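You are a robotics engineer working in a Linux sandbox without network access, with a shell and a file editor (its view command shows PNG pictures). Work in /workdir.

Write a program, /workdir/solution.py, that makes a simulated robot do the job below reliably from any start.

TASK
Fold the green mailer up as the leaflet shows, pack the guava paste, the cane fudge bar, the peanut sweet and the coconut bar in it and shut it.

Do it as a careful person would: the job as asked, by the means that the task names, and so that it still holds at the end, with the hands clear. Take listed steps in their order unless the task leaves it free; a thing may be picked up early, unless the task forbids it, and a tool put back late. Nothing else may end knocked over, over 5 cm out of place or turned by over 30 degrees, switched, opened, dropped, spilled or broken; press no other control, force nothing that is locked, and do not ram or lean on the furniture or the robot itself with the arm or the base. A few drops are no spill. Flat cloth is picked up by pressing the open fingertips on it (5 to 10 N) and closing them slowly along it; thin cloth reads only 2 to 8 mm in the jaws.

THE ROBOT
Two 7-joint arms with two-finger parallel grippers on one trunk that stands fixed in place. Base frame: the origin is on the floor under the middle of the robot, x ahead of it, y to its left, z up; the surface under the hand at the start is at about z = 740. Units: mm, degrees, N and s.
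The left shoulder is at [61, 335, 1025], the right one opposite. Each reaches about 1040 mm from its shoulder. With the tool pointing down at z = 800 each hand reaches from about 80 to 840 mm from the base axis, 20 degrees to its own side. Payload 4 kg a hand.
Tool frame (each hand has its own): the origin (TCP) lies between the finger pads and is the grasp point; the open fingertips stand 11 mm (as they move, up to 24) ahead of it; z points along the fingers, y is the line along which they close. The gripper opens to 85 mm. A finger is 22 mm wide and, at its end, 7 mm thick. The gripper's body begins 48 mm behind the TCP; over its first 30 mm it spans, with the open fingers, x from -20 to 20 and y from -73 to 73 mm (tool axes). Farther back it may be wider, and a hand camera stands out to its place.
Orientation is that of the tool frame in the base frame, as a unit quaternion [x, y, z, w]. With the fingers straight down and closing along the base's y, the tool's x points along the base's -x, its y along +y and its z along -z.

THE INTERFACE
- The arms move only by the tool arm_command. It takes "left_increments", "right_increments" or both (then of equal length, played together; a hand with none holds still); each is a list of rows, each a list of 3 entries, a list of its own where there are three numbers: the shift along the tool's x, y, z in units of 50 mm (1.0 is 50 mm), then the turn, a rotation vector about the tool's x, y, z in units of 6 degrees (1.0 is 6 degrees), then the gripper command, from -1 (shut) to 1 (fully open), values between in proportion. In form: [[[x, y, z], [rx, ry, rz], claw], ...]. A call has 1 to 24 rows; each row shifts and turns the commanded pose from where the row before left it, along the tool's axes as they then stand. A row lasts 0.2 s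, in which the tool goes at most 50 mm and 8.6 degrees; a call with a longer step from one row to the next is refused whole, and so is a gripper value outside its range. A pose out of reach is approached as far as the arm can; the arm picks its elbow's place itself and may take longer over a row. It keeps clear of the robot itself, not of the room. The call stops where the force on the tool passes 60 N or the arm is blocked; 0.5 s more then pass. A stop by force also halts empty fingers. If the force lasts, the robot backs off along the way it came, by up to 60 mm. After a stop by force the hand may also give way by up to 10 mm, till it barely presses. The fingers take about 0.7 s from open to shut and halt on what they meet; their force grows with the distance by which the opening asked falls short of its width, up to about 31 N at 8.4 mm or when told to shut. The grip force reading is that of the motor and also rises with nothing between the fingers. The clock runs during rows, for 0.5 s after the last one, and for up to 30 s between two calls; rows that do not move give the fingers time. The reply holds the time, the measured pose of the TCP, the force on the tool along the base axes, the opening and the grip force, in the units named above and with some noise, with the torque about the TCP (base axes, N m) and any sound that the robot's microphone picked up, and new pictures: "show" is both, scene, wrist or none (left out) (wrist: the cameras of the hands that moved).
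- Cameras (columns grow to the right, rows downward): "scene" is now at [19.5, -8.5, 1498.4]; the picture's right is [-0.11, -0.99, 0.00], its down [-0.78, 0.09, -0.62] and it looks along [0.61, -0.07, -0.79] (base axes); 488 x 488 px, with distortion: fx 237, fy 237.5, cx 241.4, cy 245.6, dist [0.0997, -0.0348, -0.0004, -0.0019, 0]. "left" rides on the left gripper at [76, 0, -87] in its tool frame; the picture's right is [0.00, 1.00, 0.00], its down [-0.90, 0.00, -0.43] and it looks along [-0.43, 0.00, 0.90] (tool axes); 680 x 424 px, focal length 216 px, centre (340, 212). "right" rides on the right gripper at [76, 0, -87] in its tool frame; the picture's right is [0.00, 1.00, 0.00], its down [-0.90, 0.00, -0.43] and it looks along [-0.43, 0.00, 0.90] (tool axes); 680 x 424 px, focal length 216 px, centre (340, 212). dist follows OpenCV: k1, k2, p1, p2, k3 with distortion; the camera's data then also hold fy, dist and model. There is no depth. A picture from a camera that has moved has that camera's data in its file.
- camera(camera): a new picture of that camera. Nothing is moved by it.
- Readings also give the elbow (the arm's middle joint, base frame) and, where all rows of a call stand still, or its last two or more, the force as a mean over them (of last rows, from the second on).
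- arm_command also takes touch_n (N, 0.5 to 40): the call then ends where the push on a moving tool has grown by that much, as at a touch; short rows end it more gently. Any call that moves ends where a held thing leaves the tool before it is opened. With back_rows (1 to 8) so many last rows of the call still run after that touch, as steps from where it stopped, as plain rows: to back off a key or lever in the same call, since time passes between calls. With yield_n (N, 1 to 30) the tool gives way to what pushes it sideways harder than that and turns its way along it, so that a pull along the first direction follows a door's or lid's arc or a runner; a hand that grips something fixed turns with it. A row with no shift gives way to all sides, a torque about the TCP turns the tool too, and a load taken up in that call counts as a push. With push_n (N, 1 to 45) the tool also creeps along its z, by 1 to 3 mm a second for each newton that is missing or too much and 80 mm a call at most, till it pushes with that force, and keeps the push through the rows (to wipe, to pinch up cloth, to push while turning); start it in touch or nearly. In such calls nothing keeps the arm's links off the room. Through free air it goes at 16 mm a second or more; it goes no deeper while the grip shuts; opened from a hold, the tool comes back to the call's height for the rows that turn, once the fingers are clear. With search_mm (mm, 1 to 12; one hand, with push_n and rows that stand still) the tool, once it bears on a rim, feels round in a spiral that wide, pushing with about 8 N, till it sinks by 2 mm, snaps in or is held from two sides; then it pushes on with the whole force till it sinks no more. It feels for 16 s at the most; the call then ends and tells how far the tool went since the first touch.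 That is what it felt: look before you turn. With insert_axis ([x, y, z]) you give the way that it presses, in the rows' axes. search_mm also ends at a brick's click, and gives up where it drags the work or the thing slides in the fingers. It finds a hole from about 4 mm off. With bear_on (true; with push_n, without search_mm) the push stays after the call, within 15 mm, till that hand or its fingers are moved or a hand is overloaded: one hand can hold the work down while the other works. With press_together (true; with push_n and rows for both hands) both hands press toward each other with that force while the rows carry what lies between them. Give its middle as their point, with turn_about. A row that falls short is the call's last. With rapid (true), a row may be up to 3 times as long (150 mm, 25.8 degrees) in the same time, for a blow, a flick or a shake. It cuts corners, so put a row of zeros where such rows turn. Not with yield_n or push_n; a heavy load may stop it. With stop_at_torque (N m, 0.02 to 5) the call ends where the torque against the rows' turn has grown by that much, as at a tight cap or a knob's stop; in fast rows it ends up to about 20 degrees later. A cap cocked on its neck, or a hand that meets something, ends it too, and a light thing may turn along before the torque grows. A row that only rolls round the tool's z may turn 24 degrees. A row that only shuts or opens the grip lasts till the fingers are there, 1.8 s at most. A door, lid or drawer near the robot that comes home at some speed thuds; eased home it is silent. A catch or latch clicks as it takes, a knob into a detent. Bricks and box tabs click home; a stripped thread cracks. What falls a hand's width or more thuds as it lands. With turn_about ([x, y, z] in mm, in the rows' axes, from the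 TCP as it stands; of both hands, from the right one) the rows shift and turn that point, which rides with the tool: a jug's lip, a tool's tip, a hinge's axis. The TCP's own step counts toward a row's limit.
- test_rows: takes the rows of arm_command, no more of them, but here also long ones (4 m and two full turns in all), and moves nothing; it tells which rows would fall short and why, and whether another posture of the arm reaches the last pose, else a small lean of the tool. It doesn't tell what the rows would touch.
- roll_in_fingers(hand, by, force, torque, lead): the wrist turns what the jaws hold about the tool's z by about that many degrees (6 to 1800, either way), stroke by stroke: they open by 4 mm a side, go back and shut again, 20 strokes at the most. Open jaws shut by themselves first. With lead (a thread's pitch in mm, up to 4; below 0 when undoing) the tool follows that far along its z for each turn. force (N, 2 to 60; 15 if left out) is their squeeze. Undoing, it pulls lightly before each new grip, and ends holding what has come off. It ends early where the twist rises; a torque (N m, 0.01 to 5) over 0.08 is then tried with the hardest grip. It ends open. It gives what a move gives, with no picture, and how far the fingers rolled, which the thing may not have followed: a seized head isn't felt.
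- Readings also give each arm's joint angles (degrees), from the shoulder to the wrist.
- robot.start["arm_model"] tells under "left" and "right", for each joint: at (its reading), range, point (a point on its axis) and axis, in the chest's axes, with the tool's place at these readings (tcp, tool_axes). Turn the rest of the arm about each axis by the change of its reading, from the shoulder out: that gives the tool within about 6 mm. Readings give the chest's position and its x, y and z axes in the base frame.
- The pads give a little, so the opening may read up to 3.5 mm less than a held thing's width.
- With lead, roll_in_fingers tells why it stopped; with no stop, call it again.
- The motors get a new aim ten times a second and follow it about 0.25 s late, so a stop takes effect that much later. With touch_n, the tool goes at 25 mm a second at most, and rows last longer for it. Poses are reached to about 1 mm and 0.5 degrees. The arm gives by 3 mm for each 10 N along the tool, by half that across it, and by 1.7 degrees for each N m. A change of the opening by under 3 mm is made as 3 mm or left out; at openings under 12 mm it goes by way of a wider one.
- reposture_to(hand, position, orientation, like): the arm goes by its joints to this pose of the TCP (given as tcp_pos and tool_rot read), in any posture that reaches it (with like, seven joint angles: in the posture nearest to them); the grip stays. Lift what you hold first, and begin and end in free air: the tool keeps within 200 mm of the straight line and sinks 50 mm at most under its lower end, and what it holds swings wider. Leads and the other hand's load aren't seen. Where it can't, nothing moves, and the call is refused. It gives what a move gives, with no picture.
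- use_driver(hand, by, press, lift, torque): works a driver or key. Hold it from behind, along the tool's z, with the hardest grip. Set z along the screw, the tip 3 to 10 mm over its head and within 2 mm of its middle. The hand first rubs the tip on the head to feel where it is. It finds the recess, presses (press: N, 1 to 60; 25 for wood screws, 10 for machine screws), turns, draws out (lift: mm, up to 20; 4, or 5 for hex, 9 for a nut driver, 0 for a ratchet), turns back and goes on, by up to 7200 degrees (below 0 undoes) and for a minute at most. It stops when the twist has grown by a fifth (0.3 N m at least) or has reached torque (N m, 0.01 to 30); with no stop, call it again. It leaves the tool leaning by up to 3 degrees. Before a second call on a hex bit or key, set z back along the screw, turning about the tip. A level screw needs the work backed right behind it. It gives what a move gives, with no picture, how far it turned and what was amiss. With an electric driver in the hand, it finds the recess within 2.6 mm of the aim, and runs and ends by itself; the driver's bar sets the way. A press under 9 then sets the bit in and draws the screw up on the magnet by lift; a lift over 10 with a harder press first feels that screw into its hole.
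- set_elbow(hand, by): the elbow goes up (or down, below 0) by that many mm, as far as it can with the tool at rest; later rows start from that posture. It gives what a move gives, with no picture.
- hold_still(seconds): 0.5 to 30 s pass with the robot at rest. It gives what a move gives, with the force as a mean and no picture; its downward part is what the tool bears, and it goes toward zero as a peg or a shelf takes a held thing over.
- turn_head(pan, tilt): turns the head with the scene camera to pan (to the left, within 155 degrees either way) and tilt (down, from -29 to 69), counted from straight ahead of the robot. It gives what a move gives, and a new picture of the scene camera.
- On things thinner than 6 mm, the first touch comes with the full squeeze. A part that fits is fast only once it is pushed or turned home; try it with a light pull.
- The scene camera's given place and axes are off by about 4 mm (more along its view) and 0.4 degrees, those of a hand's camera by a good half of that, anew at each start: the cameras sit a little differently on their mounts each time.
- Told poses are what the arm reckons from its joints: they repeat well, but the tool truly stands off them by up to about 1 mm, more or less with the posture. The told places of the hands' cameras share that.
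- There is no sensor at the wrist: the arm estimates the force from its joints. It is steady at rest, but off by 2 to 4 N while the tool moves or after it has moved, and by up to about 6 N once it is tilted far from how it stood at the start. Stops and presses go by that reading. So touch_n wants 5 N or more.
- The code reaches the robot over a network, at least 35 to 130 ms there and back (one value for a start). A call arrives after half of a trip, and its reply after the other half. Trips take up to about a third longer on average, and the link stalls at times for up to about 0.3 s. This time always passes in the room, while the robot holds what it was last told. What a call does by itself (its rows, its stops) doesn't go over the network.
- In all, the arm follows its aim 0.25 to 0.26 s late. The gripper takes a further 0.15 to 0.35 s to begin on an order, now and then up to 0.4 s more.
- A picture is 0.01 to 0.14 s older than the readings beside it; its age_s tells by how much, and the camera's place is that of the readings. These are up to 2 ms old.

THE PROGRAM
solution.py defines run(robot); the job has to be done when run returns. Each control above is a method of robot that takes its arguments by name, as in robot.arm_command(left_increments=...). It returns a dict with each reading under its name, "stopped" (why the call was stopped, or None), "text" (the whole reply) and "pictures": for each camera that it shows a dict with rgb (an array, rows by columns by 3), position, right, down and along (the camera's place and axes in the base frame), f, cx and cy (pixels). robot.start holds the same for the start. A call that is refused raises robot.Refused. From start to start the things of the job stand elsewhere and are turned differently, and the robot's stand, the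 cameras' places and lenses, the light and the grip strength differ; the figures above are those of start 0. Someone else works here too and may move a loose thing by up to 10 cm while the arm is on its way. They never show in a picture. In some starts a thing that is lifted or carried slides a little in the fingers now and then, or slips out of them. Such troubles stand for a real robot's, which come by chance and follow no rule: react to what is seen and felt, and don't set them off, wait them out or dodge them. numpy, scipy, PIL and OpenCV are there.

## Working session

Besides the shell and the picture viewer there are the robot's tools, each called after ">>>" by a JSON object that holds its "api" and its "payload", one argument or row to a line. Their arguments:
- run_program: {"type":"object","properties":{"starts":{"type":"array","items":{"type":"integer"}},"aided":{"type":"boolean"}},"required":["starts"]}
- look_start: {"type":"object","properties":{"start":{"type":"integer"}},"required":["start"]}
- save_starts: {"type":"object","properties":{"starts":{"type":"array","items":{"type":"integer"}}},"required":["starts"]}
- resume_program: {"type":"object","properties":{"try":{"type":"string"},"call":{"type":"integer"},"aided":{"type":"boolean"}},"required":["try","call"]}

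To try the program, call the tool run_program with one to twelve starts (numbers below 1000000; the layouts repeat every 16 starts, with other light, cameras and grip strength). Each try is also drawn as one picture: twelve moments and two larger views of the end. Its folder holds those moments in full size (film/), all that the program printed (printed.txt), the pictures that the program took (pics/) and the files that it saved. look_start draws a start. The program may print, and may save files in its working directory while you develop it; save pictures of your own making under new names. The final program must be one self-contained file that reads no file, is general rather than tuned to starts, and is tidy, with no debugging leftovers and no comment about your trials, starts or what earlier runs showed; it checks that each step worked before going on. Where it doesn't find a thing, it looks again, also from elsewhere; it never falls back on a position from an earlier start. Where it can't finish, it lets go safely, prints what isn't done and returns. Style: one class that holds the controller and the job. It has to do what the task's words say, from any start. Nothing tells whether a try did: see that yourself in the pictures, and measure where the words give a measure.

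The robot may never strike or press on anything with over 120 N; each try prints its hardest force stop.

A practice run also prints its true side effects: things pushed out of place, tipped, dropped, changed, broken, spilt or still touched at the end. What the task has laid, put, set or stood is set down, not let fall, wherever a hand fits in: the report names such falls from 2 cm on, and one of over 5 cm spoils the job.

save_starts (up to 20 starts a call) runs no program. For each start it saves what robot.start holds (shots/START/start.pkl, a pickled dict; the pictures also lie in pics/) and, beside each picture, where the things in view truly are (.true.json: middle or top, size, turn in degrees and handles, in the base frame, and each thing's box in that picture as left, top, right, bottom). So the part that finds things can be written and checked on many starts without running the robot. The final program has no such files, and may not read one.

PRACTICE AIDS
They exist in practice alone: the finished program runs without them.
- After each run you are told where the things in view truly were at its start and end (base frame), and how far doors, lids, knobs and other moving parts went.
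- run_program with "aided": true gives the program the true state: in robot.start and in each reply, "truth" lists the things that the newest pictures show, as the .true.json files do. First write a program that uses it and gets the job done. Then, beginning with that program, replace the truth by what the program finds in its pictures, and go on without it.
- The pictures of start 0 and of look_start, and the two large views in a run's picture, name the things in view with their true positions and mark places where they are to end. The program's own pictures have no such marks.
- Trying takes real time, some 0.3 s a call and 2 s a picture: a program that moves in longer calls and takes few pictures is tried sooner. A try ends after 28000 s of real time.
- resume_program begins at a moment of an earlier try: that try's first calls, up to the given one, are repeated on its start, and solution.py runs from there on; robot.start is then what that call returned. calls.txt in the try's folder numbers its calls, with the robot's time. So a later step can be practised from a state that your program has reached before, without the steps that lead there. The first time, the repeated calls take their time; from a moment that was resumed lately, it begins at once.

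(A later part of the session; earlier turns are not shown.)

View /workdir/runs/048_start148/film.png

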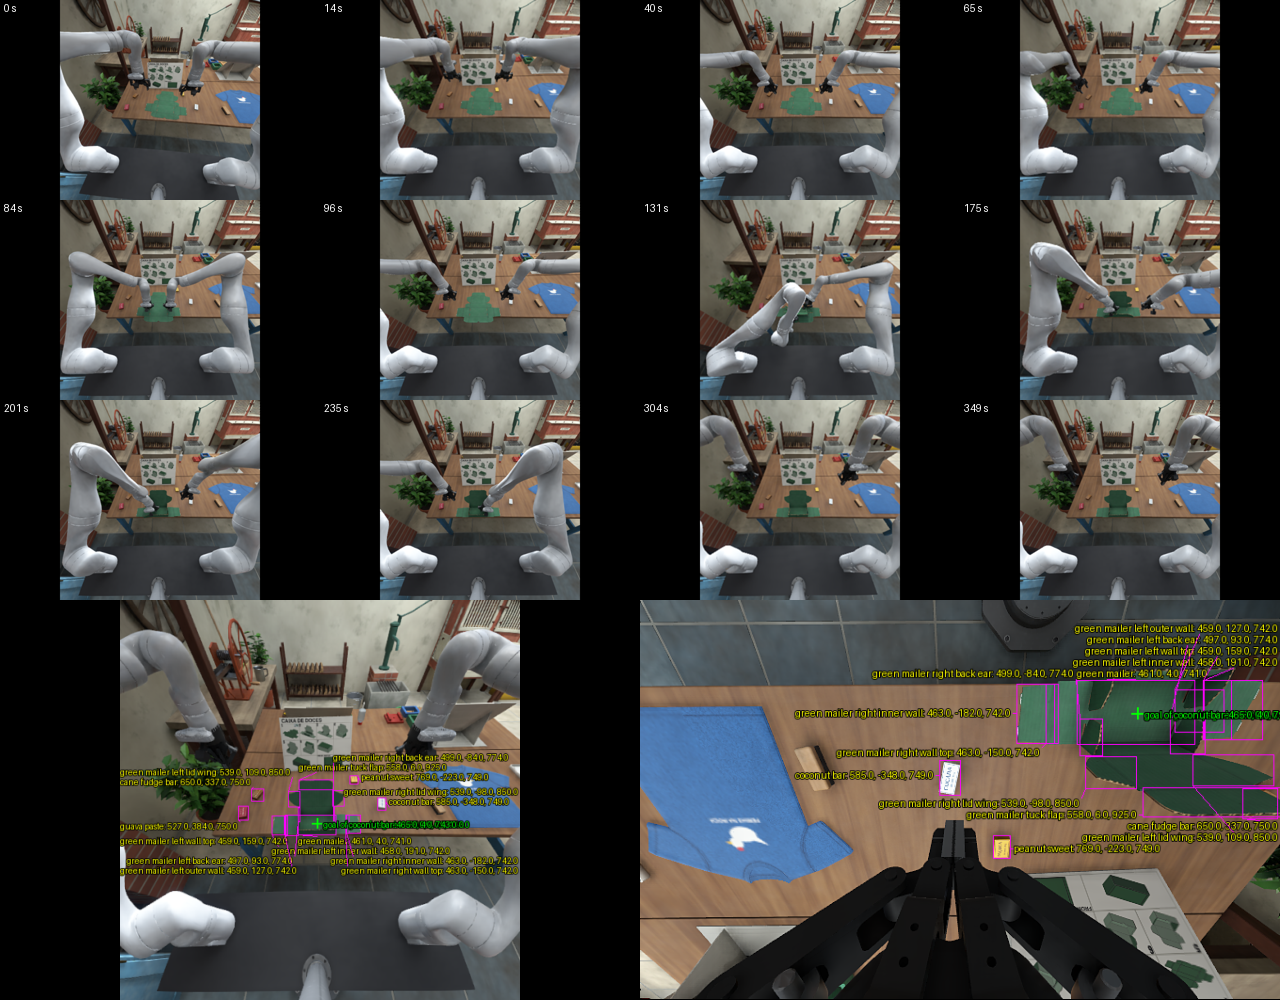

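```bash
cd /workdir && cat src/e_job.py
```

```text
    # ---------------------------------------------------------------- surveying the table

    def scan(self, spread=220):
        """Pictures of the table from both hands, first of its near half, then, turned round, of its far half."""
        views = []
        for x, z, tilt, yaw in ((560, 1030, 0, 0), (660, 975, -12, 179)):
            turned = {k: rot([0, 1, 0], tilt) @ rot(UP, -k * yaw) @ DOWN for k in HANDS}
            self.move_both({k: [([x, -spread * k, z], turned[k], 85)] for k in HANDS}, rest=2)
            views += [self.picture(camera) for camera in CAMERAS]
        self.move_both({k: [([540, -280 * k, 1030], DOWN)] for k in HANDS})
        return views

    def find_sweets(self, names, views=None):
        """Note where these sweets lie on the table, looking from other places for those not seen."""
        for spread in (220, 380, 130):
            views = views or self.scan(spread)
            for name in names:
                self.sweets[name] = self.sight([view for view in views if view['camera'] != 'scene'], name,
                                               (self.edge[0] + 260, 0), (240, 560))
            self.table_views, views = views, None
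            names = [name for name in names if self.sweets[name] is None]
            if not names:
                return
        raise RuntimeError('not found: ' + ', '.join(names))

    def survey(self):
        """Find the flat mailer, which also shows how the cameras sit, then the table's edge and the sweets."""
        self.state = self.robot.turn_head(pan=0, tilt=52)
        self.go_home()
        views = self.scan()
        self.box = np.array([610.0, 0, 0])
        self.search(views, 220, 180)
        self.fit(views)
        doubt = self.fit(views, calibrate=True)
        green, wood = self.cover([view for view in views if view['camera'] != 'scene'], [self.box])[:, 0]
        if doubt > 3 or green < 0.3 or wood > 0.1 * green:
            raise RuntimeError('the mailer is not found')
        self.edge = self.find_edge(views[1:3])
        if self.edge is None:
            raise RuntimeError("the table's edge is not found")
        self.find_sweets(list(SWEETS), views)

    def at_edge(self, inset):
        """The box pose square to the table's edge, lid away from the robot, its middle so far from the edge."""
        return np.array([self.edge[0] + inset, 0, -90 - np.degrees(np.arctan(self.edge[1]))])

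    def station(self):
        """The box pose at which it is packed and shut."""
        return np.array([max(590, self.edge[0] + 80), 0, -90])

    def off(self, pose):
        """How far (mm) the box is from a pose; along the table's edge counts less."""
        return np.linalg.norm(np.r_[self.box[:2] - pose[:2], wrap(self.box[2] - pose[2])] * [1, 0.4, 2])

    # ---------------------------------------------------------------- handling the sweets

    @staticmethod
    def grasp(pose, lean, height, size, opening=None):
        """The waypoint whose fingertips, once closed to size, stand so high over the table at pose (x, y, yaw)."""
        level = rot(UP, pose[2]) @ DOWN
        orientation = level @ rot([0, 1, 0], -lean)
        tip = np.array([*pose[:2], TABLE + height + 11 * sind(abs(lean))]) + 3 * level[:, 0]
        return tip - orientation[:, 2] * reach(size), orientation, opening

    def possible(self, k, name, pose, lean, size, box):
        """Whether hand k reaches a grasp, clear of the other sweets and of the open box (a pose, or None)."""
        position, orientation, _ = self.grasp(pose, lean, 3, size)
        wrist = position - WRIST * orientation[:, 2] - SHOULDER * [1, -k, 1]
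        if max(np.linalg.norm(wrist + up) for up in (0, 100 * UP, -110 * orientation[:, 2])) > ARM:
            return False
        fingers = [(x, side * (min(85, size + 30) / 2 + 5), 14, 8) for x in (-6, 6) for side in (1, -1)]
        balls = np.array(HAND_SHAPE + fingers)
        centres = position + balls[:, :3] @ orientation.T - [0, 0, TABLE]
        blocks = [(other, (0, 0, 0), np.array(SWEETS[key][:3]) * [0.5, 0.5, 1])
                  for key, other in self.sweets.items() if key != name and other is not None]
        blocks += [(box, *block) for block in OPEN_BOX if box is not None]
        for place, middle, half in blocks:
            local = (centres - [*place[:2], 0]) @ rot(UP, place[2]) - middle
            if (np.linalg.norm(np.maximum(np.abs(local) - half, 0), axis=1) < balls[:, 3]).any():
                return False
        return True

    def plan_grasp(self, name, pose, box, to_pack=True):
        """Hand, turn from the sweet's length, lean and width of a grasp, or None. To pack, it is across the width."""
        k = 1 if pose[1] < (0 if box is None else box[1]) else -1
        leans, turns, yaws = ((12,), (0, 180), (-165, 20)) if to_pack else (
            (12, -12, 24, -24, 34, -34), (0, 180, 90, 270), (-255, 10))
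        for lean in leans:
            for turn in turns:
                size, yaw = SWEETS[name][turn % 180 == 0], (k * (pose[2] + turn) - yaws[0]) % 360 + yaws[0]
                if yaw <= yaws[1] and self.possible(k, name, (*pose[:2], k * yaw), lean, size, box):
                    return k, k * yaw - pose[2], lean, size
        return None

    def lane(self, k, x, y):
        """The nearest place to x, y at which hand k may turn as it likes beside the open box."""
        middle = self.box[1] if self.angles['outer', k] else 0
        return np.array([x, middle - k * max(255, k * (middle - y))])

    def travel(self, k, goal, lean, height, size, opening=None, **options):
        """Go to a grasp (x, y, yaw) by the lane beside the box. The hand turns where the arm has room to."""
        def at(place, yaw=goal[2]):
            return self.grasp((*place[:2], yaw), lean, height, size, opening)

        x, y, z = self.aim[k][0]
        way = [(np.r_[self.lane(k, x, y), z],)]
        if not np.allclose(at(goal)[1], self.aim[k][1], atol=0.15):
            corner = self.lane(k, min(x, 600), y)
            way += [(np.r_[corner, z],), *[at(corner, yaw) for yaw in np.linspace(self.yaw(k), goal[2], 4)[1:]]]
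        return self.move(k, *way, at(self.lane(k, *goal[:2])), at(goal), **options)

    def yaw(self, k):
        """The hand's yaw, counted the way that its wrist is free to turn."""
        orientation = self.aim[k][1]
        return k * ((k * np.degrees(np.arctan2(-orientation[0, 1], orientation[1, 1])) + 290) % 360 - 290)

    def retire(self, k):
        """Take the hand up and into its lane, facing ahead."""
        self.move(k, self.raised(k, max(0, TABLE + 125 - self.aim[k][0][2])))
        self.travel(k, np.r_[self.lane(k, min(self.aim[k][0][0], 600), 0), 0], 0, 125, 0)

    def take(self, name, plan):
        """Pick a sweet up, looking at it on the way down, in glare from beside. Returns whether the hand has it."""
        k, turn, lean, size = plan
        opening, pose = min(85, size + 30), self.sweets[name]

        def over(height, opening=None):
            return self.grasp(pose + [0, 0, turn], lean, height, size, opening)

        def hover(distance):
            position, orientation, _ = over(3)
            return position - orientation[:, 2] * distance, orientation, opening

        def glance():
            return self.sight([self.picture(HANDS[k])], name, pose[:2], (130, 130))

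        self.move(k, self.raised(k, max(0, TABLE + 120 - self.aim[k][0][2])))
        above = np.r_[pose[:2] + hover(110)[0][:2] - hover(0)[0][:2], pose[2] + turn]
        self.travel(k, above, lean, 110 * cosd(lean), size, opening, rest=1)
        for distance in (40, 0):
            seen = glance()
            for aside in ([0, -70 * k, 0], [-70, 0, 0]):
                if seen is None:
                    self.move(k, hover(110), (hover(110)[0] + aside,), rest=1)
                    seen = glance()
                    self.move(k, hover(110))
            change = None if seen is None else np.r_[seen[:2] - pose[:2], wrap(seen[2] - pose[2], 180)]
            if seen is None or np.abs(change).max() > 15:
                self.sweets[name] = seen
                self.move(k, hover(110))
                return False
            pose = pose + change
            self.move(k, hover(distance), step=25, rest=1)
        self.sweets[name] = None
        self.move(k, *[over(3, size + 6)] * 3, over(3, size - 3), rest=4)
        if abs(self.width(k) - size) < 4 and self.move(k, over(32), step=10, rest=1, loaded=True):
            if self.width(k) > size - 2.4:
                return True
        self.release(k, size + 20)
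        return False

    def release(self, k, opening):
        self.move(k, (None, None, min(85, opening)), rest=3)
        self.move(k, self.raised(k, max(20, TABLE + 125 - self.aim[k][0][2])), step=25, rest=1)

    def shift_sweet(self, name, keep_off, box):
        """Set a sweet down on the nearest bare spot from which it can be packed, clear of the points to keep off."""
        start = self.sweets[name]
        plan = self.plan_grasp(name, start, box, to_pack=False)
        if plan is None:
            raise RuntimeError(f'the {name} is out of reach')
        k, turn, lean, size = plan
        xs, ys = np.arange(self.edge[0], 780, 10), -k * np.arange(210.0, 540, 10)
        bare = np.max([self.from_above(view, 'wood', xs, ys, 0) for view in self.table_views], 0) > 0.5
        bare |= np.hypot(xs[:, None] - start[0], ys - start[1]) < 70
        bare = cv2.erode(bare.astype(np.uint8), np.ones((9, 9)), borderValue=0)
        keep_off = np.vstack([keep_off, *[self.zone([(-35, 35, -30, 30)], pose) for other, pose in self.sweets.items()
                                          if other != name and pose is not None]])
        places = sorted((np.array([xs[i], ys[j], start[2]]) for i, j in np.argwhere(bare)),
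                        key=lambda place: np.linalg.norm(place - start))
        for place in places:
            if (np.linalg.norm(keep_off - place[:2], axis=1).min() > 55
                    and self.possible(k, name, place + [0, 0, turn], lean, size, box)
                    and all(self.plan_grasp(name, place + [12, 12 * k, yaw], self.station() if box is None else box)
                            for yaw in (-6, 6))):
                break
        else:
            raise RuntimeError(f'there is no free place for the {name}')
        if self.take(name, plan):
            goal = place + [0, 0, turn]
            if (self.travel(k, goal, lean, 32, size, step=25, loaded=True)
                    and self.move(k, self.grasp(goal, lean, 3, size), step=8, loaded=True)):
                self.sweets[name] = place
            self.release(k, size + 16)

    def pack_sweet(self, name, plan):
        """Put a sweet in the box, across it, on the lower of the two piles."""
        k, _, lean, size = plan
        side = min(self.piles, key=self.piles.get)
        u, floor = 29 * side, self.piles[side]

        def place(u, v):
            return np.r_[self.at(u, v, 0)[:2], self.box[2] + 90]

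        def carry(u, v, height, step):
            return self.move(k, self.grasp(place(u, v), lean, height, size), step=step, loaded=True)

        if not self.take(name, plan):
            return
        carried = self.travel(k, place(255 * k, -20), lean, 32, size, step=30, loaded=True)
        if carried:
            self.look(-k)
        carried = (carried and carry(150 * k, -20, 32, 30) and carry(140 * k, -15, 72, 30) and carry(u, 2, 72, 30)
                   and carry(u, 2, floor + 17, 20) and carry(u, 2, floor + 3, 6) and self.width(k) > size - 2.4)
        self.release(k, size + 7)
        views, side = [self.picture(HANDS[k])], 1 if self.local(k)[0] > 0 else -1
        if not carried:  # it has slipped out, onto the table or into the box
            self.sweets[name] = self.sight(views, name, self.aim[k][0][:2], (90, 110))
        if carried or (self.sweets[name] is None and abs(self.local(k)[0]) < 120
                       and self.sight(views, name, self.box[:2], (40, 75), self.piles[side]) is not None):
            self.packed.append(name)
            self.piles[side] += SWEETS[name][2]
        self.move(k, self.grasp(place(255 * k, -20), lean, 120, size))

    def pack(self):
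        for name in SWEETS:
            for _ in range(12):
                if name in self.packed:
                    break
                if self.sweets[name] is None:
                    self.find_sweets([name])
                pose = self.sweets[name]
                k = 1 if pose[1] < self.box[1] else -1
                self.retire(-k)
                self.watch(-k)
                plan = self.plan_grasp(name, pose, self.box)
                if plan is not None:
                    self.pack_sweet(name, plan)
                elif np.linalg.norm(pose[:2] - self.box[:2]) < 160:  # the box leaves the hand no room
                    self.retire(k)
                    self.carry_box(self.box + [0, 80 * k, 0])
                else:
                    self.shift_sweet(name, self.zone([(-170, 170, -150, 330)], self.box), self.box)
            if name not in self.packed:
                raise RuntimeError(f'the {name} is not in the box')

    # ---------------------------------------------------------------- bringing the blank to the table's edge

    @staticmethod
    def zone(rectangles, pose):
        """Points of the table all over these rectangles (u from, u to, v from, v to) at a pose."""
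        points = [(u, v) for u0, u1, v0, v1 in rectangles
                  for u in np.linspace(u0, u1, 25) for v in np.linspace(v0, v1, 25)]
        return points @ rot(UP, pose[2])[:2, :2].T + pose[:2]

    def route(self, goal):
        """Poses through which the blank slides. A wide turn is made where little of it hangs over the edge."""
        turn = wrap(goal[2] - self.box[2])
        yaws = self.box[2] + np.linspace(0, turn, int(abs(turn) / 12) + 2)
        turning = [np.r_[[self.edge[0] + 175, 0] - rot(UP, yaw)[:2, :2] @ PIVOT, yaw] for yaw in yaws]
        return [self.box, *(turning if abs(turn) > 40 else []), np.r_[goal[:2], yaws[-1]]]

    def clear_way(self, stops):
        """Shift the sweets that are in the way of the blank or the hands, or awkward to take once the box stands."""
        poses = [pose for a, b in zip(stops, stops[1:]) for pose in np.linspace(a, b, 8)]
        swept = np.vstack([self.rim[1][::2, :2] @ rot(UP, pose[2])[:2, :2].T + pose[:2] for pose in poses])
        keep_off = np.vstack([swept, self.zone(WORK_ZONE, stops[-1])])
        shifted = False
        for name, (length, width, *_) in SWEETS.items():
            for _ in range(12):
                if self.sweets[name] is None:
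                    self.find_sweets([name])
                pose = self.sweets[name]
                local = np.abs((keep_off - pose[:2]) @ rot(UP, pose[2])[:2, :2])
                in_the_way = (local < [length / 2 + 8, width / 2 + 8]).all(1).any()
                if not in_the_way and self.plan_grasp(name, pose, self.station()):
                    break
< truncated lines 278-522 >
...an, opening=0, v=-12):
            return self.finger_at(k, 93 + radius * cosd(angle) + SKIN * sind(angle),
                                  SKIN + radius * sind(angle) - SKIN * cosd(angle), lean, opening, 7, v)

        def over(angle, radius, lean):
            return self.finger_at(k, 93 - radius * sind(angle), 59 + radius * cosd(angle), lean, 48, 7)

        if not self.overhangs(k):
            raise RuntimeError("the side does not overhang the table's edge")
        self.move(k, under(250, 70), under(243, 14), step=30)
        self.move(k, under(240, -12), under(224, -28), step=10)
        self.move(k, under(204, -28), under(200, 15), outside(20, 102, 40, v=-38), outside(35, 102, 40, v=-28),
                  outside(50, 104, 40, v=-20), outside(65, 107, 45), outside(80, 109, 48), outside(90, 109, 50),
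                  step=15)
        self.move(k, outside(90, 109, 50, 48), step=9, rest=2)
        self.move(k, over(15, 49, 46), over(30, 47, 39), over(45, 45, 31), over(60, 43, 22), over(75, 42, 14), step=10)

    def raise_side(self, k):
        """Raise a side that has sprung half open with one finger, the other finger standing over its inner wall."""
        def outside(angle, lean, opening=80, away=0):
            radius = 50 + away
            return self.finger_at(k, 93 + radius * cosd(angle) + SKIN * sind(angle),
                                  SKIN + radius * sind(angle) - SKIN * cosd(angle), lean, opening, -opening)

        self.move(k, self.tip_at(215 * k, -12, 110, self.lean(k, 50), 80), outside(14, 55, away=35))
        self.move(k, outside(22, 55), outside(40, 55), outside(60, 50), outside(75, 46), outside(90, 42), step=12)
        self.move(k, outside(90, 36, 64), outside(88, 28, 52), self.finger_at(k, 56, 66, 16, 48, 0), step=8, turn=4)

    def roll_in(self, k):
        """Roll the inner wall of the raised side k down and pinch it against the outer wall."""
        def within(u, h, opening, lean=0):
            return self.finger_at(k, u, h, lean, opening, 0)

        self.clicks = 0
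        self.set_side(k, 90, 90, 90)
        self.move(k, within(56, 59, 48, 8), within(56, 48, 48, 4), step=10)
        self.move(k, within(55, 35, 44), within(56, 23, 41), step=6, rest=1)
        self.move(k, within(62, 16, 34), within(69, 12, 26), step=4, rest=2)
        if self.pose(k)[0][2] - self.aim[k][0][2] > 9:
            raise RuntimeError('the inner wall is caught')
        self.move(k, within(77, 13, 18), step=4, rest=2)
        for h in (14, 14, 16, 18, 13, 20):  # rising eases the inner wall's tabs along the floor
            self.move(k, within(89.5, h, 0), step=5, rest=4)
            if self.width(k) < 11.5:
                break
        if not 6 < self.width(k) < 11.5:
            raise RuntimeError('the side wall does not close')
        self.move(k, (None, None, 44), rest=4)
        self.move(k, self.raised(k, 72))

    def seat(self, k):
        """Press on the side wall's top until its tabs click into their slots."""
        pressing = self.lean(k, 10)
        self.move(k, self.tip_at(88 * k, -8, 80, pressing), rest=3)
        for v, depth in ((-8, 49), (-24, 45), (16, 45), (-8, 40)):
            self.move(k, *[self.tip_at(88 * k, v, h, pressing) for h in (70, 64, 56, depth)], step=8, rest=2)
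            self.move(k, self.tip_at(88 * k, v, 80, pressing))
            if self.clicks >= 2:
                return
        raise RuntimeError("the side wall's tabs do not click home")

    def side_wall(self, k):
        outer = self.angles['outer', k]
        if outer < 90:
            (self.raise_side if outer else self.lift_side)(k)
            self.roll_in(k)
        self.seat(k)

    def astride(self, k, h, opening):
        return self.at(89.5 * k, -8, h + TIP), self.lean(k), opening

    def pinch_wall(self, k):
        """Hold the box down by a finished side wall."""
        self.move(k, self.astride(k, 85, 36), rest=2)
        self.move(k, self.astride(k, 35, 36), self.astride(k, 35, 0), step=25, rest=3)
        if not 6 < self.width(k) < 13:
            raise RuntimeError('the side wall is not between the fingers')
        self.move(k, self.astride(k, 31, 0))

    def move_box(self, goal):
        """Move the box to a pose by its pinched left wall."""
        self.move(-1, self.astride(-1, 40, 0))
        self.box = goal
        self.move(-1, self.astride(-1, 40, 0), self.astride(-1, 34, 0), step=25)

    def review_side(self, k):
        """With both hands clear, see whether side k lies flat, has sprung half open or stands."""
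        self.watch(1, -1, check=[('outer', k)])
        outer = self.angles['outer', k]
        self.set_side(k, *((0, 0, 0) if outer < 25 else (outer, 40, 45) if outer < 80 else (90, 90, 90)))
        self.look(1, -1)

    def left_side(self):
        if not self.inside(1):
            self.review_side(-1)
            if not self.angles['outer', -1]:
                self.overhang()
            elif not self.upright():
                self.square()
        self.hold(1)
        self.side_wall(-1)

    def right_side(self):
        if not self.inside(1):
            self.review_side(1)
        self.pinch_wall(-1)
        if self.inside(1):
            self.let_go(1)
        self.watch(1)
        if not self.angles['outer', 1] and not self.overhangs(1):
            self.move_box(self.at_edge(19))
            self.move(-1, self.astride(-1, 31, 0))
            self.look(1)
        self.side_wall(1)

    def carry_box(self, goal):
        """Carry the box to a pose by its left wall and let go of it."""
        if self.grip[-1] > 0 or self.width(-1) < 6:
            self.watch(1, -1)
            self.pinch_wall(-1)
        self.move(1, self.raised(1, 40), self.tip_at(260, -10, 140, self.lean(1, 15)))
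        self.move_box(goal)
        self.move(-1, self.astride(-1, 34, 40), rest=4)
        self.move(-1, self.astride(-1, 130, 40), self.tip_at(-230, -20, 130, self.lean(-1), 40))
        self.go_home()
        self.watch(1, -1)
        if self.off(goal) > 20:
            raise RuntimeError('the box is not where it was to go')

    # ---------------------------------------------------------------- shutting the lid

    @staticmethod
    def lid_axes(angle):
        """The lid's hinge, the way along the lid from it and the lid's inward normal."""
        return np.array([[0, 54, 59.25], [0, -sind(angle), cosd(angle)], [0, -cosd(angle), -sind(angle)]])

    def tool_axes(self, x, z):
        return self.axes() @ np.column_stack([x, np.cross(z, x), z])

    def on_wing(self, k, fold, lid, height=68, opening=0):
        hinge, along, inward = self.lid_axes(lid)
        wing = np.array([k * cosd(fold), 0, 0]) + inward * sind(fold)
        point = hinge + [83 * k, 0, 0] + wing * 26 + along * (height + TIP)
        return self.at(*point), self.tool_axes(-wing, -along), opening

    def on_tuck(self, fold, u=66, opening=0):
        hinge, along, inward = self.lid_axes(HALF_SHUT)
        tuck = along * cosd(fold) + inward * sind(fold)
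        point = hinge + along * 105 + tuck * 41 + [u + TIP, 0, 0]
        return self.at(*point), self.tool_axes(-tuck, [-1, 0, 0]), opening

    def brace(self, lid, back=1, up=0):
        """The left hand lying on the lid with its fingertips behind the back wall, so that lid and box both stay."""
        hinge, along, inward = self.lid_axes(lid - 36)
        point = hinge + [0, back, up] - inward * 11.5 + along * (TIP - 17)
        return self.at(*point), self.tool_axes([1, 0, 0], -along), 0

    def edge_at(self, point, into, orientation):
        """The waypoint at which the fingertips' leading edge, going along into, is at a point."""
        x, y, _ = orientation.T @ self.axes() @ into
        return self.at(*point) - orientation @ [11 * np.tanh(3 * x), 7 * np.tanh(3 * y), TIP], orientation, 0

    def has_card(self, k):
        return 1.2 < self.width(k) < 6

    def fold_wings(self):
        """Pinch both wings, fold them in and lean the lid by them until they are inside the walls."""
        lid, folds = self.angles['lid'], {k: self.angles['wing', k] for k in HANDS}
        self.move_both({k: [self.on_wing(k, folds[k], lid, 125, 40)] for k in HANDS})
        self.move_both({k: [self.on_wing(k, folds[k], lid, 68, 40), self.on_wing(k, folds[k], lid)] for k in HANDS},
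                       step=20, rest=4)
        if not all(map(self.has_card, HANDS)):
            raise RuntimeError('a wing is not between the fingers')
        self.angles.update(zip(LID, (30, self.angles['tuck'], 84, 84)))  # as they spring back if let go
        self.move_both({k: [self.on_wing(k, fold, lid) for fold in np.linspace(folds[k], 93, 9)[1:]] for k in HANDS},
                       turn=6)
        self.move_both({k: [self.on_wing(k, 93, angle) for angle in np.linspace(lid, HALF_SHUT, 9)[1:]]
                        + [self.on_wing(k, 90, HALF_SHUT)] for k in HANDS}, turn=4, rest=2)
        if not all(map(self.has_card, HANDS)):
            raise RuntimeError('a wing has slipped from the fingers')

    def leave_wing(self, k):
        self.move(k, self.on_wing(k, 90, HALF_SHUT, 68, 16), rest=3)
        self.move(k, self.on_wing(k, 90, HALF_SHUT, 125, 16), step=20)

    def brace_lid(self):
        above = self.brace(HALF_SHUT, 25, 60)
        self.move(-1, self.shifted(-1, -70, 0, 0), (self.at(-170, 10, 190), *above[1:]),
                  (above[0] + self.axes() @ [-100, 0, 20],), above)
        self.move(-1, self.brace(HALF_SHUT, 12, 8), self.brace(HALF_SHUT), step=15)

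    def fold_tuck(self):
        """The right hand takes the tuck flap and folds it, while the left changes over to bracing the lid."""
        start = self.angles['tuck']
        self.leave_wing(1)
        self.move(1, self.shifted(1, 70, 0, 0), self.on_tuck(start, 130, 50))
        self.move(1, self.on_tuck(start, 66, 50), self.on_tuck(start), step=20, rest=4)
        if not self.has_card(1):
            raise RuntimeError('the tuck flap is not between the fingers')
        self.leave_wing(-1)
        self.brace_lid()
        self.angles['tuck'] = 60
        self.move(1, *map(self.on_tuck, np.linspace(start, 95, 13)[1:]), turn=2, rest=5)
        self.move(1, *map(self.on_tuck, np.linspace(95, 58, 5)[1:]), turn=3)
        self.move(1, self.on_tuck(58, 66, 24), rest=3)
        self.move(1, self.on_tuck(58, 130, 24))

    def close_lid(self):
        """A fingertip steers the tuck flap inside the front wall as the lid comes down."""
        steering = self.lean(1, 58, -40, 130)

        def on_flap(lid, fold, radius=45):
            hinge, along, inward = self.lid_axes(lid)
            normal = inward * cosd(fold) - along * sind(fold)
            point = hinge + along * 105 + (along * cosd(fold) + inward * sind(fold)) * radius - normal * SKIN
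            return self.edge_at(point, normal, steering)

        self.move(1, (self.at(150, -90, 170), steering, 0), on_flap(HALF_SHUT, 10))
        self.move(1, *[on_flap(HALF_SHUT, fold, min(45, 72 - 0.295 * fold)) for fold in range(40, 121, 10)], step=8)
        self.move_both({1: [on_flap(60, 120, 36), on_flap(64, 118, 33), on_flap(69, 112, 27)],
                        -1: [self.brace(60), self.brace(64), self.brace(69)]}, step=12)
        self.move(1, self.shifted(1, 15, -25, 10), self.shifted(1, 120, -30, 30))
        self.move(-1, self.brace(76), self.brace(83), self.brace(88), turn=3)
        self.move(-1, self.brace(80, 10, 25), self.brace(HALF_SHUT, 0, 60))

    def press_lid(self, k, orientation):
        """Press the lid home near its front edge, until the fingertips bear on it at the height of a shut lid."""
        def on_lid(u, h):
            return self.touch((u, -28, h), -UP, orientation)

        for u in (0, -40, 40, 0):
            self.move(k, on_lid(u, 115), on_lid(u, 85))
            self.move(k, on_lid(u, 48), step=5, rest=5)
            height = 48 + self.pose(k)[0][2] - self.aim[k][0][2]
            self.move(k, on_lid(u, 60), on_lid(u, 115), step=25)
            if abs(height - SHUT_HEIGHT) < 3.5:
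                return
        raise RuntimeError('the lid does not go home')

    def shut(self):
        """Shut the lid, going on from how far its wings and its flap are seen to be folded."""
        self.watch(1, -1, check=LID)
        if self.off(self.station()) > 20:
            self.carry_box(self.station())
        self.move_both({k: [(self.at(260 * k, 0, 300),)] for k in HANDS})
        for k in HANDS:
            self.reposture(k, self.on_wing(k, 0, 0)[1], ELBOW_OUT_CAMERA_IN)
        if self.angles['lid'] < 70:
            if self.angles['tuck'] < 30:
                self.fold_wings()
                self.fold_tuck()
            else:
                self.brace_lid()
            self.close_lid()
        self.angles.update(dict.fromkeys(LID, 90))
        self.press_lid(-1, self.brace(HALF_SHUT)[1])
        self.go_home()
        self.watch(1, -1, check=LID)
        if min(self.angles[name] for name in LID) < 80:
            raise RuntimeError('the lid is not shut')
        if self.angles['back'] + self.angles['lid'] < 178.5:
            self.press_lid(1, self.lean(1, 15))
        self.move_both({k: [(self.at(260 * k, 0, 280),)] for k in HANDS})

    # ---------------------------------------------------------------- the whole job

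    def steps(self):
        return [('finding the things', self.survey),
                ("bringing the mailer to the table's edge", self.position),
                ('raising the back wall', self.back_wall),
                ('raising the front wall', self.front_wall),
                ('turning the right ears in', lambda: self.ears(1)),
                ('turning the left ears in', lambda: self.ears(-1)),
                ('squaring the walls', self.square),
                ('sliding the box out', self.overhang),
                ('rolling the left side in', self.left_side),
                ('rolling the right side in', self.right_side),
                ('moving the box back from the edge', lambda: self.carry_box(self.station())),
                ('packing the sweets', self.pack),
                ('shutting the lid', self.shut)]

    def attempt(self, what, step):
        """Do a step; after trouble, clear the hands and try it again."""
        for _ in range(3):
            try:
                step()
                return True
            except (RuntimeError, self.robot.Refused) as trouble:
                print(f'Trouble in {what}: {trouble}')
            try:
                self.withdraw()
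            except (RuntimeError, self.robot.Refused) as trouble:
                print(f'Trouble in clearing the hands: {trouble}')
        return False

    def work(self):
        steps = self.steps()
        for index, (what, step) in enumerate(steps):
            if not self.attempt(what, step):
                print('Not done: ' + '; '.join(what for what, _ in steps[index:]))
                return
        print('The mailer is folded, packed and shut.')


def run(robot):
    Job(robot).work()
```

```bash
cd /workdir && sed -n 278,400p src/e_job.py
```

```text
                self.shift_sweet(name, keep_off, None)
                self.retire(1 if pose[1] < 0 else -1)
                shifted = True
            else:
                raise RuntimeError(f'the {name} stays in the way')
        return shifted

    def drag(self, stops):
        """Slide the mailer through these poses under both hands, pulling on until the arms' give is made up."""
        poses = [pose for a, b in zip([self.box, *stops], stops)
                 for pose in np.linspace(a, b, int(np.linalg.norm((b - a) * [1, 1, 2.5]) / 15) + 2)[1:]]
        tips = {k: self.local(k)[:2] for k in HANDS}
        ways = {k: [(np.r_[pose[:2] + rot(UP, pose[2])[:2, :2] @ tips[k], self.aim[k][0][2]],) for pose in poses]
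                for k in HANDS}
        self.move_both(ways)
        for _ in range(4):
            behind = {k: (ways[k][-1][0] - self.pose(k)[0]) * [1, 1, 0] for k in HANDS}
            if max(map(np.linalg.norm, behind.values())) < 1.5:
                break
            self.move_both({k: [(self.aim[k][0] + behind[k],)] for k in HANDS})
        self.move_both({k: [(np.r_[self.pose(k)[0][:2], self.aim[k][0][2]],)] for k in HANDS})
        self.box = stops[-1]

    def slide(self, tips, stops):
        """Press on the flat blank at tips and drag it, for as long as the fingertips stay where they were put."""
        self.move_both({k: [self.tip_at(*tips[k], 60, DOWN), self.tip_at(*tips[k], 12, DOWN)] for k in HANDS})
        self.move_both({k: [self.tip_at(*tips[k], -6, DOWN)] for k in HANDS}, step=8)
        for _ in range(4):
            self.look(1, -1)
            if self.off(stops[-1]) < 2.5 or max(np.linalg.norm(self.local(k)[:2] - tips[k]) for k in HANDS) > 14:
                break
            self.drag(stops)
            stops = stops[-1:]
        self.move_both({k: [self.raised(k, 20), self.raised(k, 125)] for k in HANDS})

    def position(self):
        """Slide the blank to where its front wall overhangs the table's edge."""
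        goal = self.at_edge(50)
        for _ in range(12):
            self.move_both({k: [([self.edge[0] + 150, -215 * k, 930], rot([1, 0, 0], 15 * k) @ DOWN, 0)]
                            for k in HANDS}, rest=1)
            self.look(1, -1)
            stops = self.route(goal)
            if self.clear_way(stops):
                continue
            if self.off(goal) < 4:
                return self.go_home()
            yaw, middle = stops[-1][2], [0, 24]
            if len(stops) > 2:
                stops = [stop for stop in stops[:-1] if abs(stop[2] - stops[0][2]) < 75]
                yaw, middle = (stops[0][2] + stops[-1][2]) / 2, [0, 10]
            self.slide({k: rot(UP, -yaw)[:2, :2] @ [0, -105 * k] + middle for k in HANDS}, stops[1:])
        raise RuntimeError('the mailer does not slide to its place')

    # ---------------------------------------------------------------- folding the walls

    def watch(self, *hands, check=()):
        """Take these hands to their perches and look."""
        self.move_both({k: [self.perch(k)] for k in hands}, rest=1)
        return self.look(*hands, check=check)

    def press(self, k, u, v, orientation, depth=18, above=30):
        """Hold the base down with the shut fingertips; the arm's spring makes some 30 N of the depth."""
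        self.move(k, self.touch((u, v, above), -UP, orientation), self.touch((u, v, 8), -UP, orientation))
        self.move(k, self.touch((u, v, 2 * SKIN - depth), -UP, orientation), step=10)
        if self.pose(k)[0][2] - self.aim[k][0][2] < depth / 2:
            raise RuntimeError('the hand does not bear on the mailer')

    def inside(self, k):
        return abs(self.local(k)[0]) < 80

    def hold(self, k, aside=True):
        """Hold the base down between the walls: aside, to leave the other hand room, or else clear of the ears."""
        u, orientation = (28, self.lean(k, 18, -25)) if aside else (14, self.lean(k, 11, -45))
        self.move(k, self.raised(k, max(0, TABLE + (40 if self.inside(k) else 110) - self.aim[k][0][2])))
        self.press(k, u * k, 5, orientation, depth=17, above=20 if self.inside(k) else 70)

    def let_go(self, k):
        self.move(k, self.drawn_back(k, 110), self.touch((200 * k, -10, 130), -UP, self.lean(k, 15)))

    def back_wall(self):
        """Rock the blank on the table's edge to get a finger under the lid, and lift lid and wall with it."""
        self.watch(1, -1, check=['back'])
        if self.angles['back'] > 65:
            return
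        if self.angles['back'] < 20 and self.off(self.at_edge(50)) > 9:
            self.position()
            self.watch(1, -1)
        low, middle, high = self.lean(1, 62, 10, -80), self.lean(1, 50, 30, -60), self.lean(1, 30, 30, -30)
        rocking = self.lean(-1, 20, -90)

        def behind(angle, u, radius, orientation):
            normal = np.array([0, -sind(angle), cosd(angle)])
            point = np.array([u, 54 + radius * cosd(angle), SKIN + radius * sind(angle)]) - SKIN * normal
            return self.touch(point, normal, orientation)

        self.move_both({-1: [self.touch((-15, -97, 30), -UP, rocking)],
                        1: [self.touch((175, 190, 70), -UP, low), self.touch((160, 186, 4), -UP, low)]})
        self.move(-1, self.touch((-15, -97, -11), -UP, rocking), step=8)
        self.move(1, self.touch((108, 176, 4), -UP, low), step=25)
        self.move(-1, self.touch((-15, -97, 30), -UP, rocking), step=15)
        self.press(-1, -42, -20, self.lean(-1, 57, -75, 15), above=40)
        self.move(1, *[behind(angle, 105, 128, low) for angle in (20, 35, 50)], step=15)
        self.move(1, behind(65, 108, 128, low), behind(80, 108, 126, low), behind(95, 108, 122, middle), step=20)
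        self.move(1, behind(105, 85, 100, middle), behind(115, 60, 70, high), behind(122, 45, 50, high),
                  *[behind(angle, 45, 46, high) for angle in (130, 145, 159)], step=15)
        self.wait(CREASE_TIME)
        self.move(1, behind(120, 45, 46, high), behind(100, 70, 46, middle), behind(85, 125, 50, middle),
                  behind(70, 175, 60, middle), step=20)
        self.angles['back'] = 85
        self.watch(1, check=['back'])
        if self.angles['back'] < 65:
            raise RuntimeError('the back wall does not stand')

    def front_wall(self):
        """Lift the overhanging front wall from below."""
        holding, pushing = self.lean(-1, 40, -5), self.lean(1, 35, -90)

        def corner(v, h):
            return self.at(28, v, h) - pushing @ [-11, 0, TIP], pushing

        def outside(angle):
            normal = np.array([0, sind(angle), cosd(angle)])
```

```bash
cd /workdir && sed -n 400,525p src/e_job.py
```

```text
            normal = np.array([0, sind(angle), cosd(angle)])
            point = np.array([28, -54 - 44 * cosd(angle), SKIN + 44 * sind(angle)]) - SKIN * normal
            return self.touch(point, normal, pushing)

        if not self.inside(-1):
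            self.watch(1, -1)
        self.move_both({-1: [self.raised(-1, 25), self.touch((-40, -10, 40), -UP, self.lean(-1, 35, -30)),
                             self.touch((-50, 17, 30), -UP, holding)],
                        1: [self.touch((150, -80, 110), -UP, self.lean(1, 10, -90)),
                            self.touch((28, -135, 40), -UP, pushing)]})
        self.press(-1, -50, 17, holding)
        self.move(1, corner(-122, 0), corner(-100, -28), step=20)
        self.move(1, corner(-92, -28), corner(-92, 14), *map(outside, (*range(45, 136, 15), 147, 157)), step=12)
        self.wait(CREASE_TIME)
        self.move(1, *map(outside, (120, 100, 80, 60)), step=20)
        self.move(1, self.raised(1, 70))
        self.hold(-1)
        self.angles['front'] = 86
        self.move(1, self.touch((200, -50, 125), -UP, self.lean(1, 20, -20)))
        self.watch(1, check=['front'])
        if self.angles['front'] < 65:
            raise RuntimeError('the front wall does not stand')

    def ear(self, k, end):
        """Push the ear on side k at the front (-1) or back (1) flat against its wall; it springs back to square."""
        up, inward = np.array([0, end * cosd(88), sind(88)]), np.array([0, -end * sind(88), cosd(88)])

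        def behind(angle):
            def blend(*values):
                return np.interp(angle, [0, 60, 100, 160], values)

            along = np.array([k * cosd(angle), 0, 0]) + inward * sind(angle)
            normal = inward * cosd(angle) - [k * sind(angle), 0, 0]
            orientation = (self.lean(k, blend(50, 45, 35, 28), blend(12, 0, -20, -45)) if end > 0 else
                           self.lean(k, blend(21, 25, 25, 22), blend(-70, -25, 0, 20)))
            point = [89.5 * k, 54 * end, SKIN] + up * blend(12, 16, 16, 11) + along * blend(38, 38, 38, 36)
            return self.touch(point - SKIN * normal, normal, orientation)

        start, side = behind(-36), self.axes() @ [k * (end > 0), 0, 0]
        self.move(k, (start[0] + 70 * side + 75 * UP, *start[1:]), (start[0] + 45 * side + 8 * UP,), start)
        self.move(k, *map(behind, (*range(0, 166, 15), 174)), step=15, rest=8)
        self.move(k, *map(behind, (149, 124, 99, 74, 60)), step=20)
        self.move(k, self.shifted(k, 45 * k, 0, 10), self.shifted(k, 0, 0, 60))

    def ears(self, k):
        names = [('back ear', k), ('front ear', k)]
        if not self.inside(-k):
            if self.inside(k):
                self.let_go(k)
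            self.hold(-k)
            self.watch(k)
        for name, end in zip(names, (1, -1)):
            if self.angles[name] < 60:
                self.ear(k, end)
                self.angles[name] = 90
        self.watch(k, check=names)
        if min(self.angles[name] for name in names) < 60:
            raise RuntimeError('an ear is not turned in')

    def upright(self):
        """Whether the front and back walls stand so that a side wall passes over their ears."""
        return self.angles['front'] > 83 and self.angles['back'] > 80

    def square(self):
        """Press the front and back walls upright again."""
        def before(v, h, u=70):
            return self.touch((-u, v, h), [0, 1, 0], self.lean(-1, 20))

        def behind(v, h, u=76):
            return self.touch((-u, v, h), [0, -1, 0], self.lean(-1, 55, 14, 14))

        if not self.inside(1):
            self.watch(1, -1)
        for beyond in (0, 2, 4):
            self.hold(1, aside=False)
            self.move(-1, before(-60, 135, 190), before(-84, 90), before(-84, 35))
            self.move(-1, before(-53 + beyond, 35), step=10, rest=2)
            self.move(-1, before(-80, 35), before(-60, 110, 175), behind(90, 80, 200), behind(85, 40))
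            self.move(-1, behind(52 - beyond, 40), step=10, rest=2)
            self.move(-1, behind(85, 40), behind(90, 80, 200))
            self.angles.update(front=87, back=87)
            self.watch(-1)
            if self.upright():
                return
        raise RuntimeError('the front and back walls are not upright')

    def overhangs(self, k):
        """Whether a finger fits under the front corner of the flat side k, clear of the table's edge."""
        x, y, _ = self.at(225 * k, -45, 0)
        return 17 < self.edge[0] + self.edge[1] * y - x < 34

    def overhang(self):
        """Slide the box out until the front corners of its flat sides overhang the table's edge."""
        if not self.inside(1):
            self.watch(1, -1)
        for _ in range(5):
            if not self.upright():
                self.square()
            elif all(map(self.overhangs, HANDS)):
                return
            else:
                self.hold(1, aside=False)
                self.move(-1, self.touch((-160, 10, 60), -UP, self.lean(-1, 25)))
                self.press(-1, -135, 14, self.lean(-1, 25), depth=10)
                self.drag([self.at_edge(17)])
                self.move(-1, self.raised(-1, 15), self.touch((-170, 14, 60), -UP, self.lean(-1, 25)))
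                self.watch(-1)
        raise RuntimeError("the box does not slide to the table's edge")

    def finger_at(self, k, u, h, lean, opening, behind, v=-12):
        """The waypoint that puts the inner finger's tip, so far behind its pad, at a point on side k."""
        position, orientation, _ = self.tip_at(u * k, v, h, self.lean(k, lean), opening)
        return position - k * orientation[:, 1] * (opening / 2 + behind), orientation, opening

    def set_side(self, k, *angles):
        self.angles.update(zip((('outer', k), ('top', k), ('inner', k)), angles))

    def lift_side(self, k):
        """Lift the flat side from below and hook one finger over it."""
        def under(u, h):
            return self.tip_at(u * k, -45, h, self.lean(k, 40))

        def outside(angle, radius, lean, opening=0, v=-12):
            return self.finger_at(k, 93 + radius * cosd(angle) + SKIN * sind(angle),
                                  SKIN + radius * sind(angle) - SKIN * cosd(angle), lean, opening, 7, v)
```

```bash
cd /workdir && cat tmp/mp.py; python3 tmp/mp.py 048_start148 133_left 146_left 162_left 169_left 185_left 192_left
```

```text
import sys
from PIL import Image, ImageDraw
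d=sys.argv[1]; fs=sys.argv[2:]
n=2 if len(fs)<=4 else 3
W,H=(680,424) if n==2 else (544,340)
M=Image.new('RGB',(W*n,H*((len(fs)+n-1)//n)))
for i,f in enumerate(fs):
    p=f'runs/{d}/'+(f if '/' in f else 'pics/'+f)+'.png'
    im=Image.open(p).convert('RGB'); s=min(W/im.width,H/im.height); im=im.resize((int(im.width*s),int(im.height*s)),Image.LANCZOS)
    ImageDraw.Draw(im).text((5,5),f,fill=(255,255,0))
    M.paste(im,(W*(i%n),H*(i//n)))
M.save('tmp/m.png')
```

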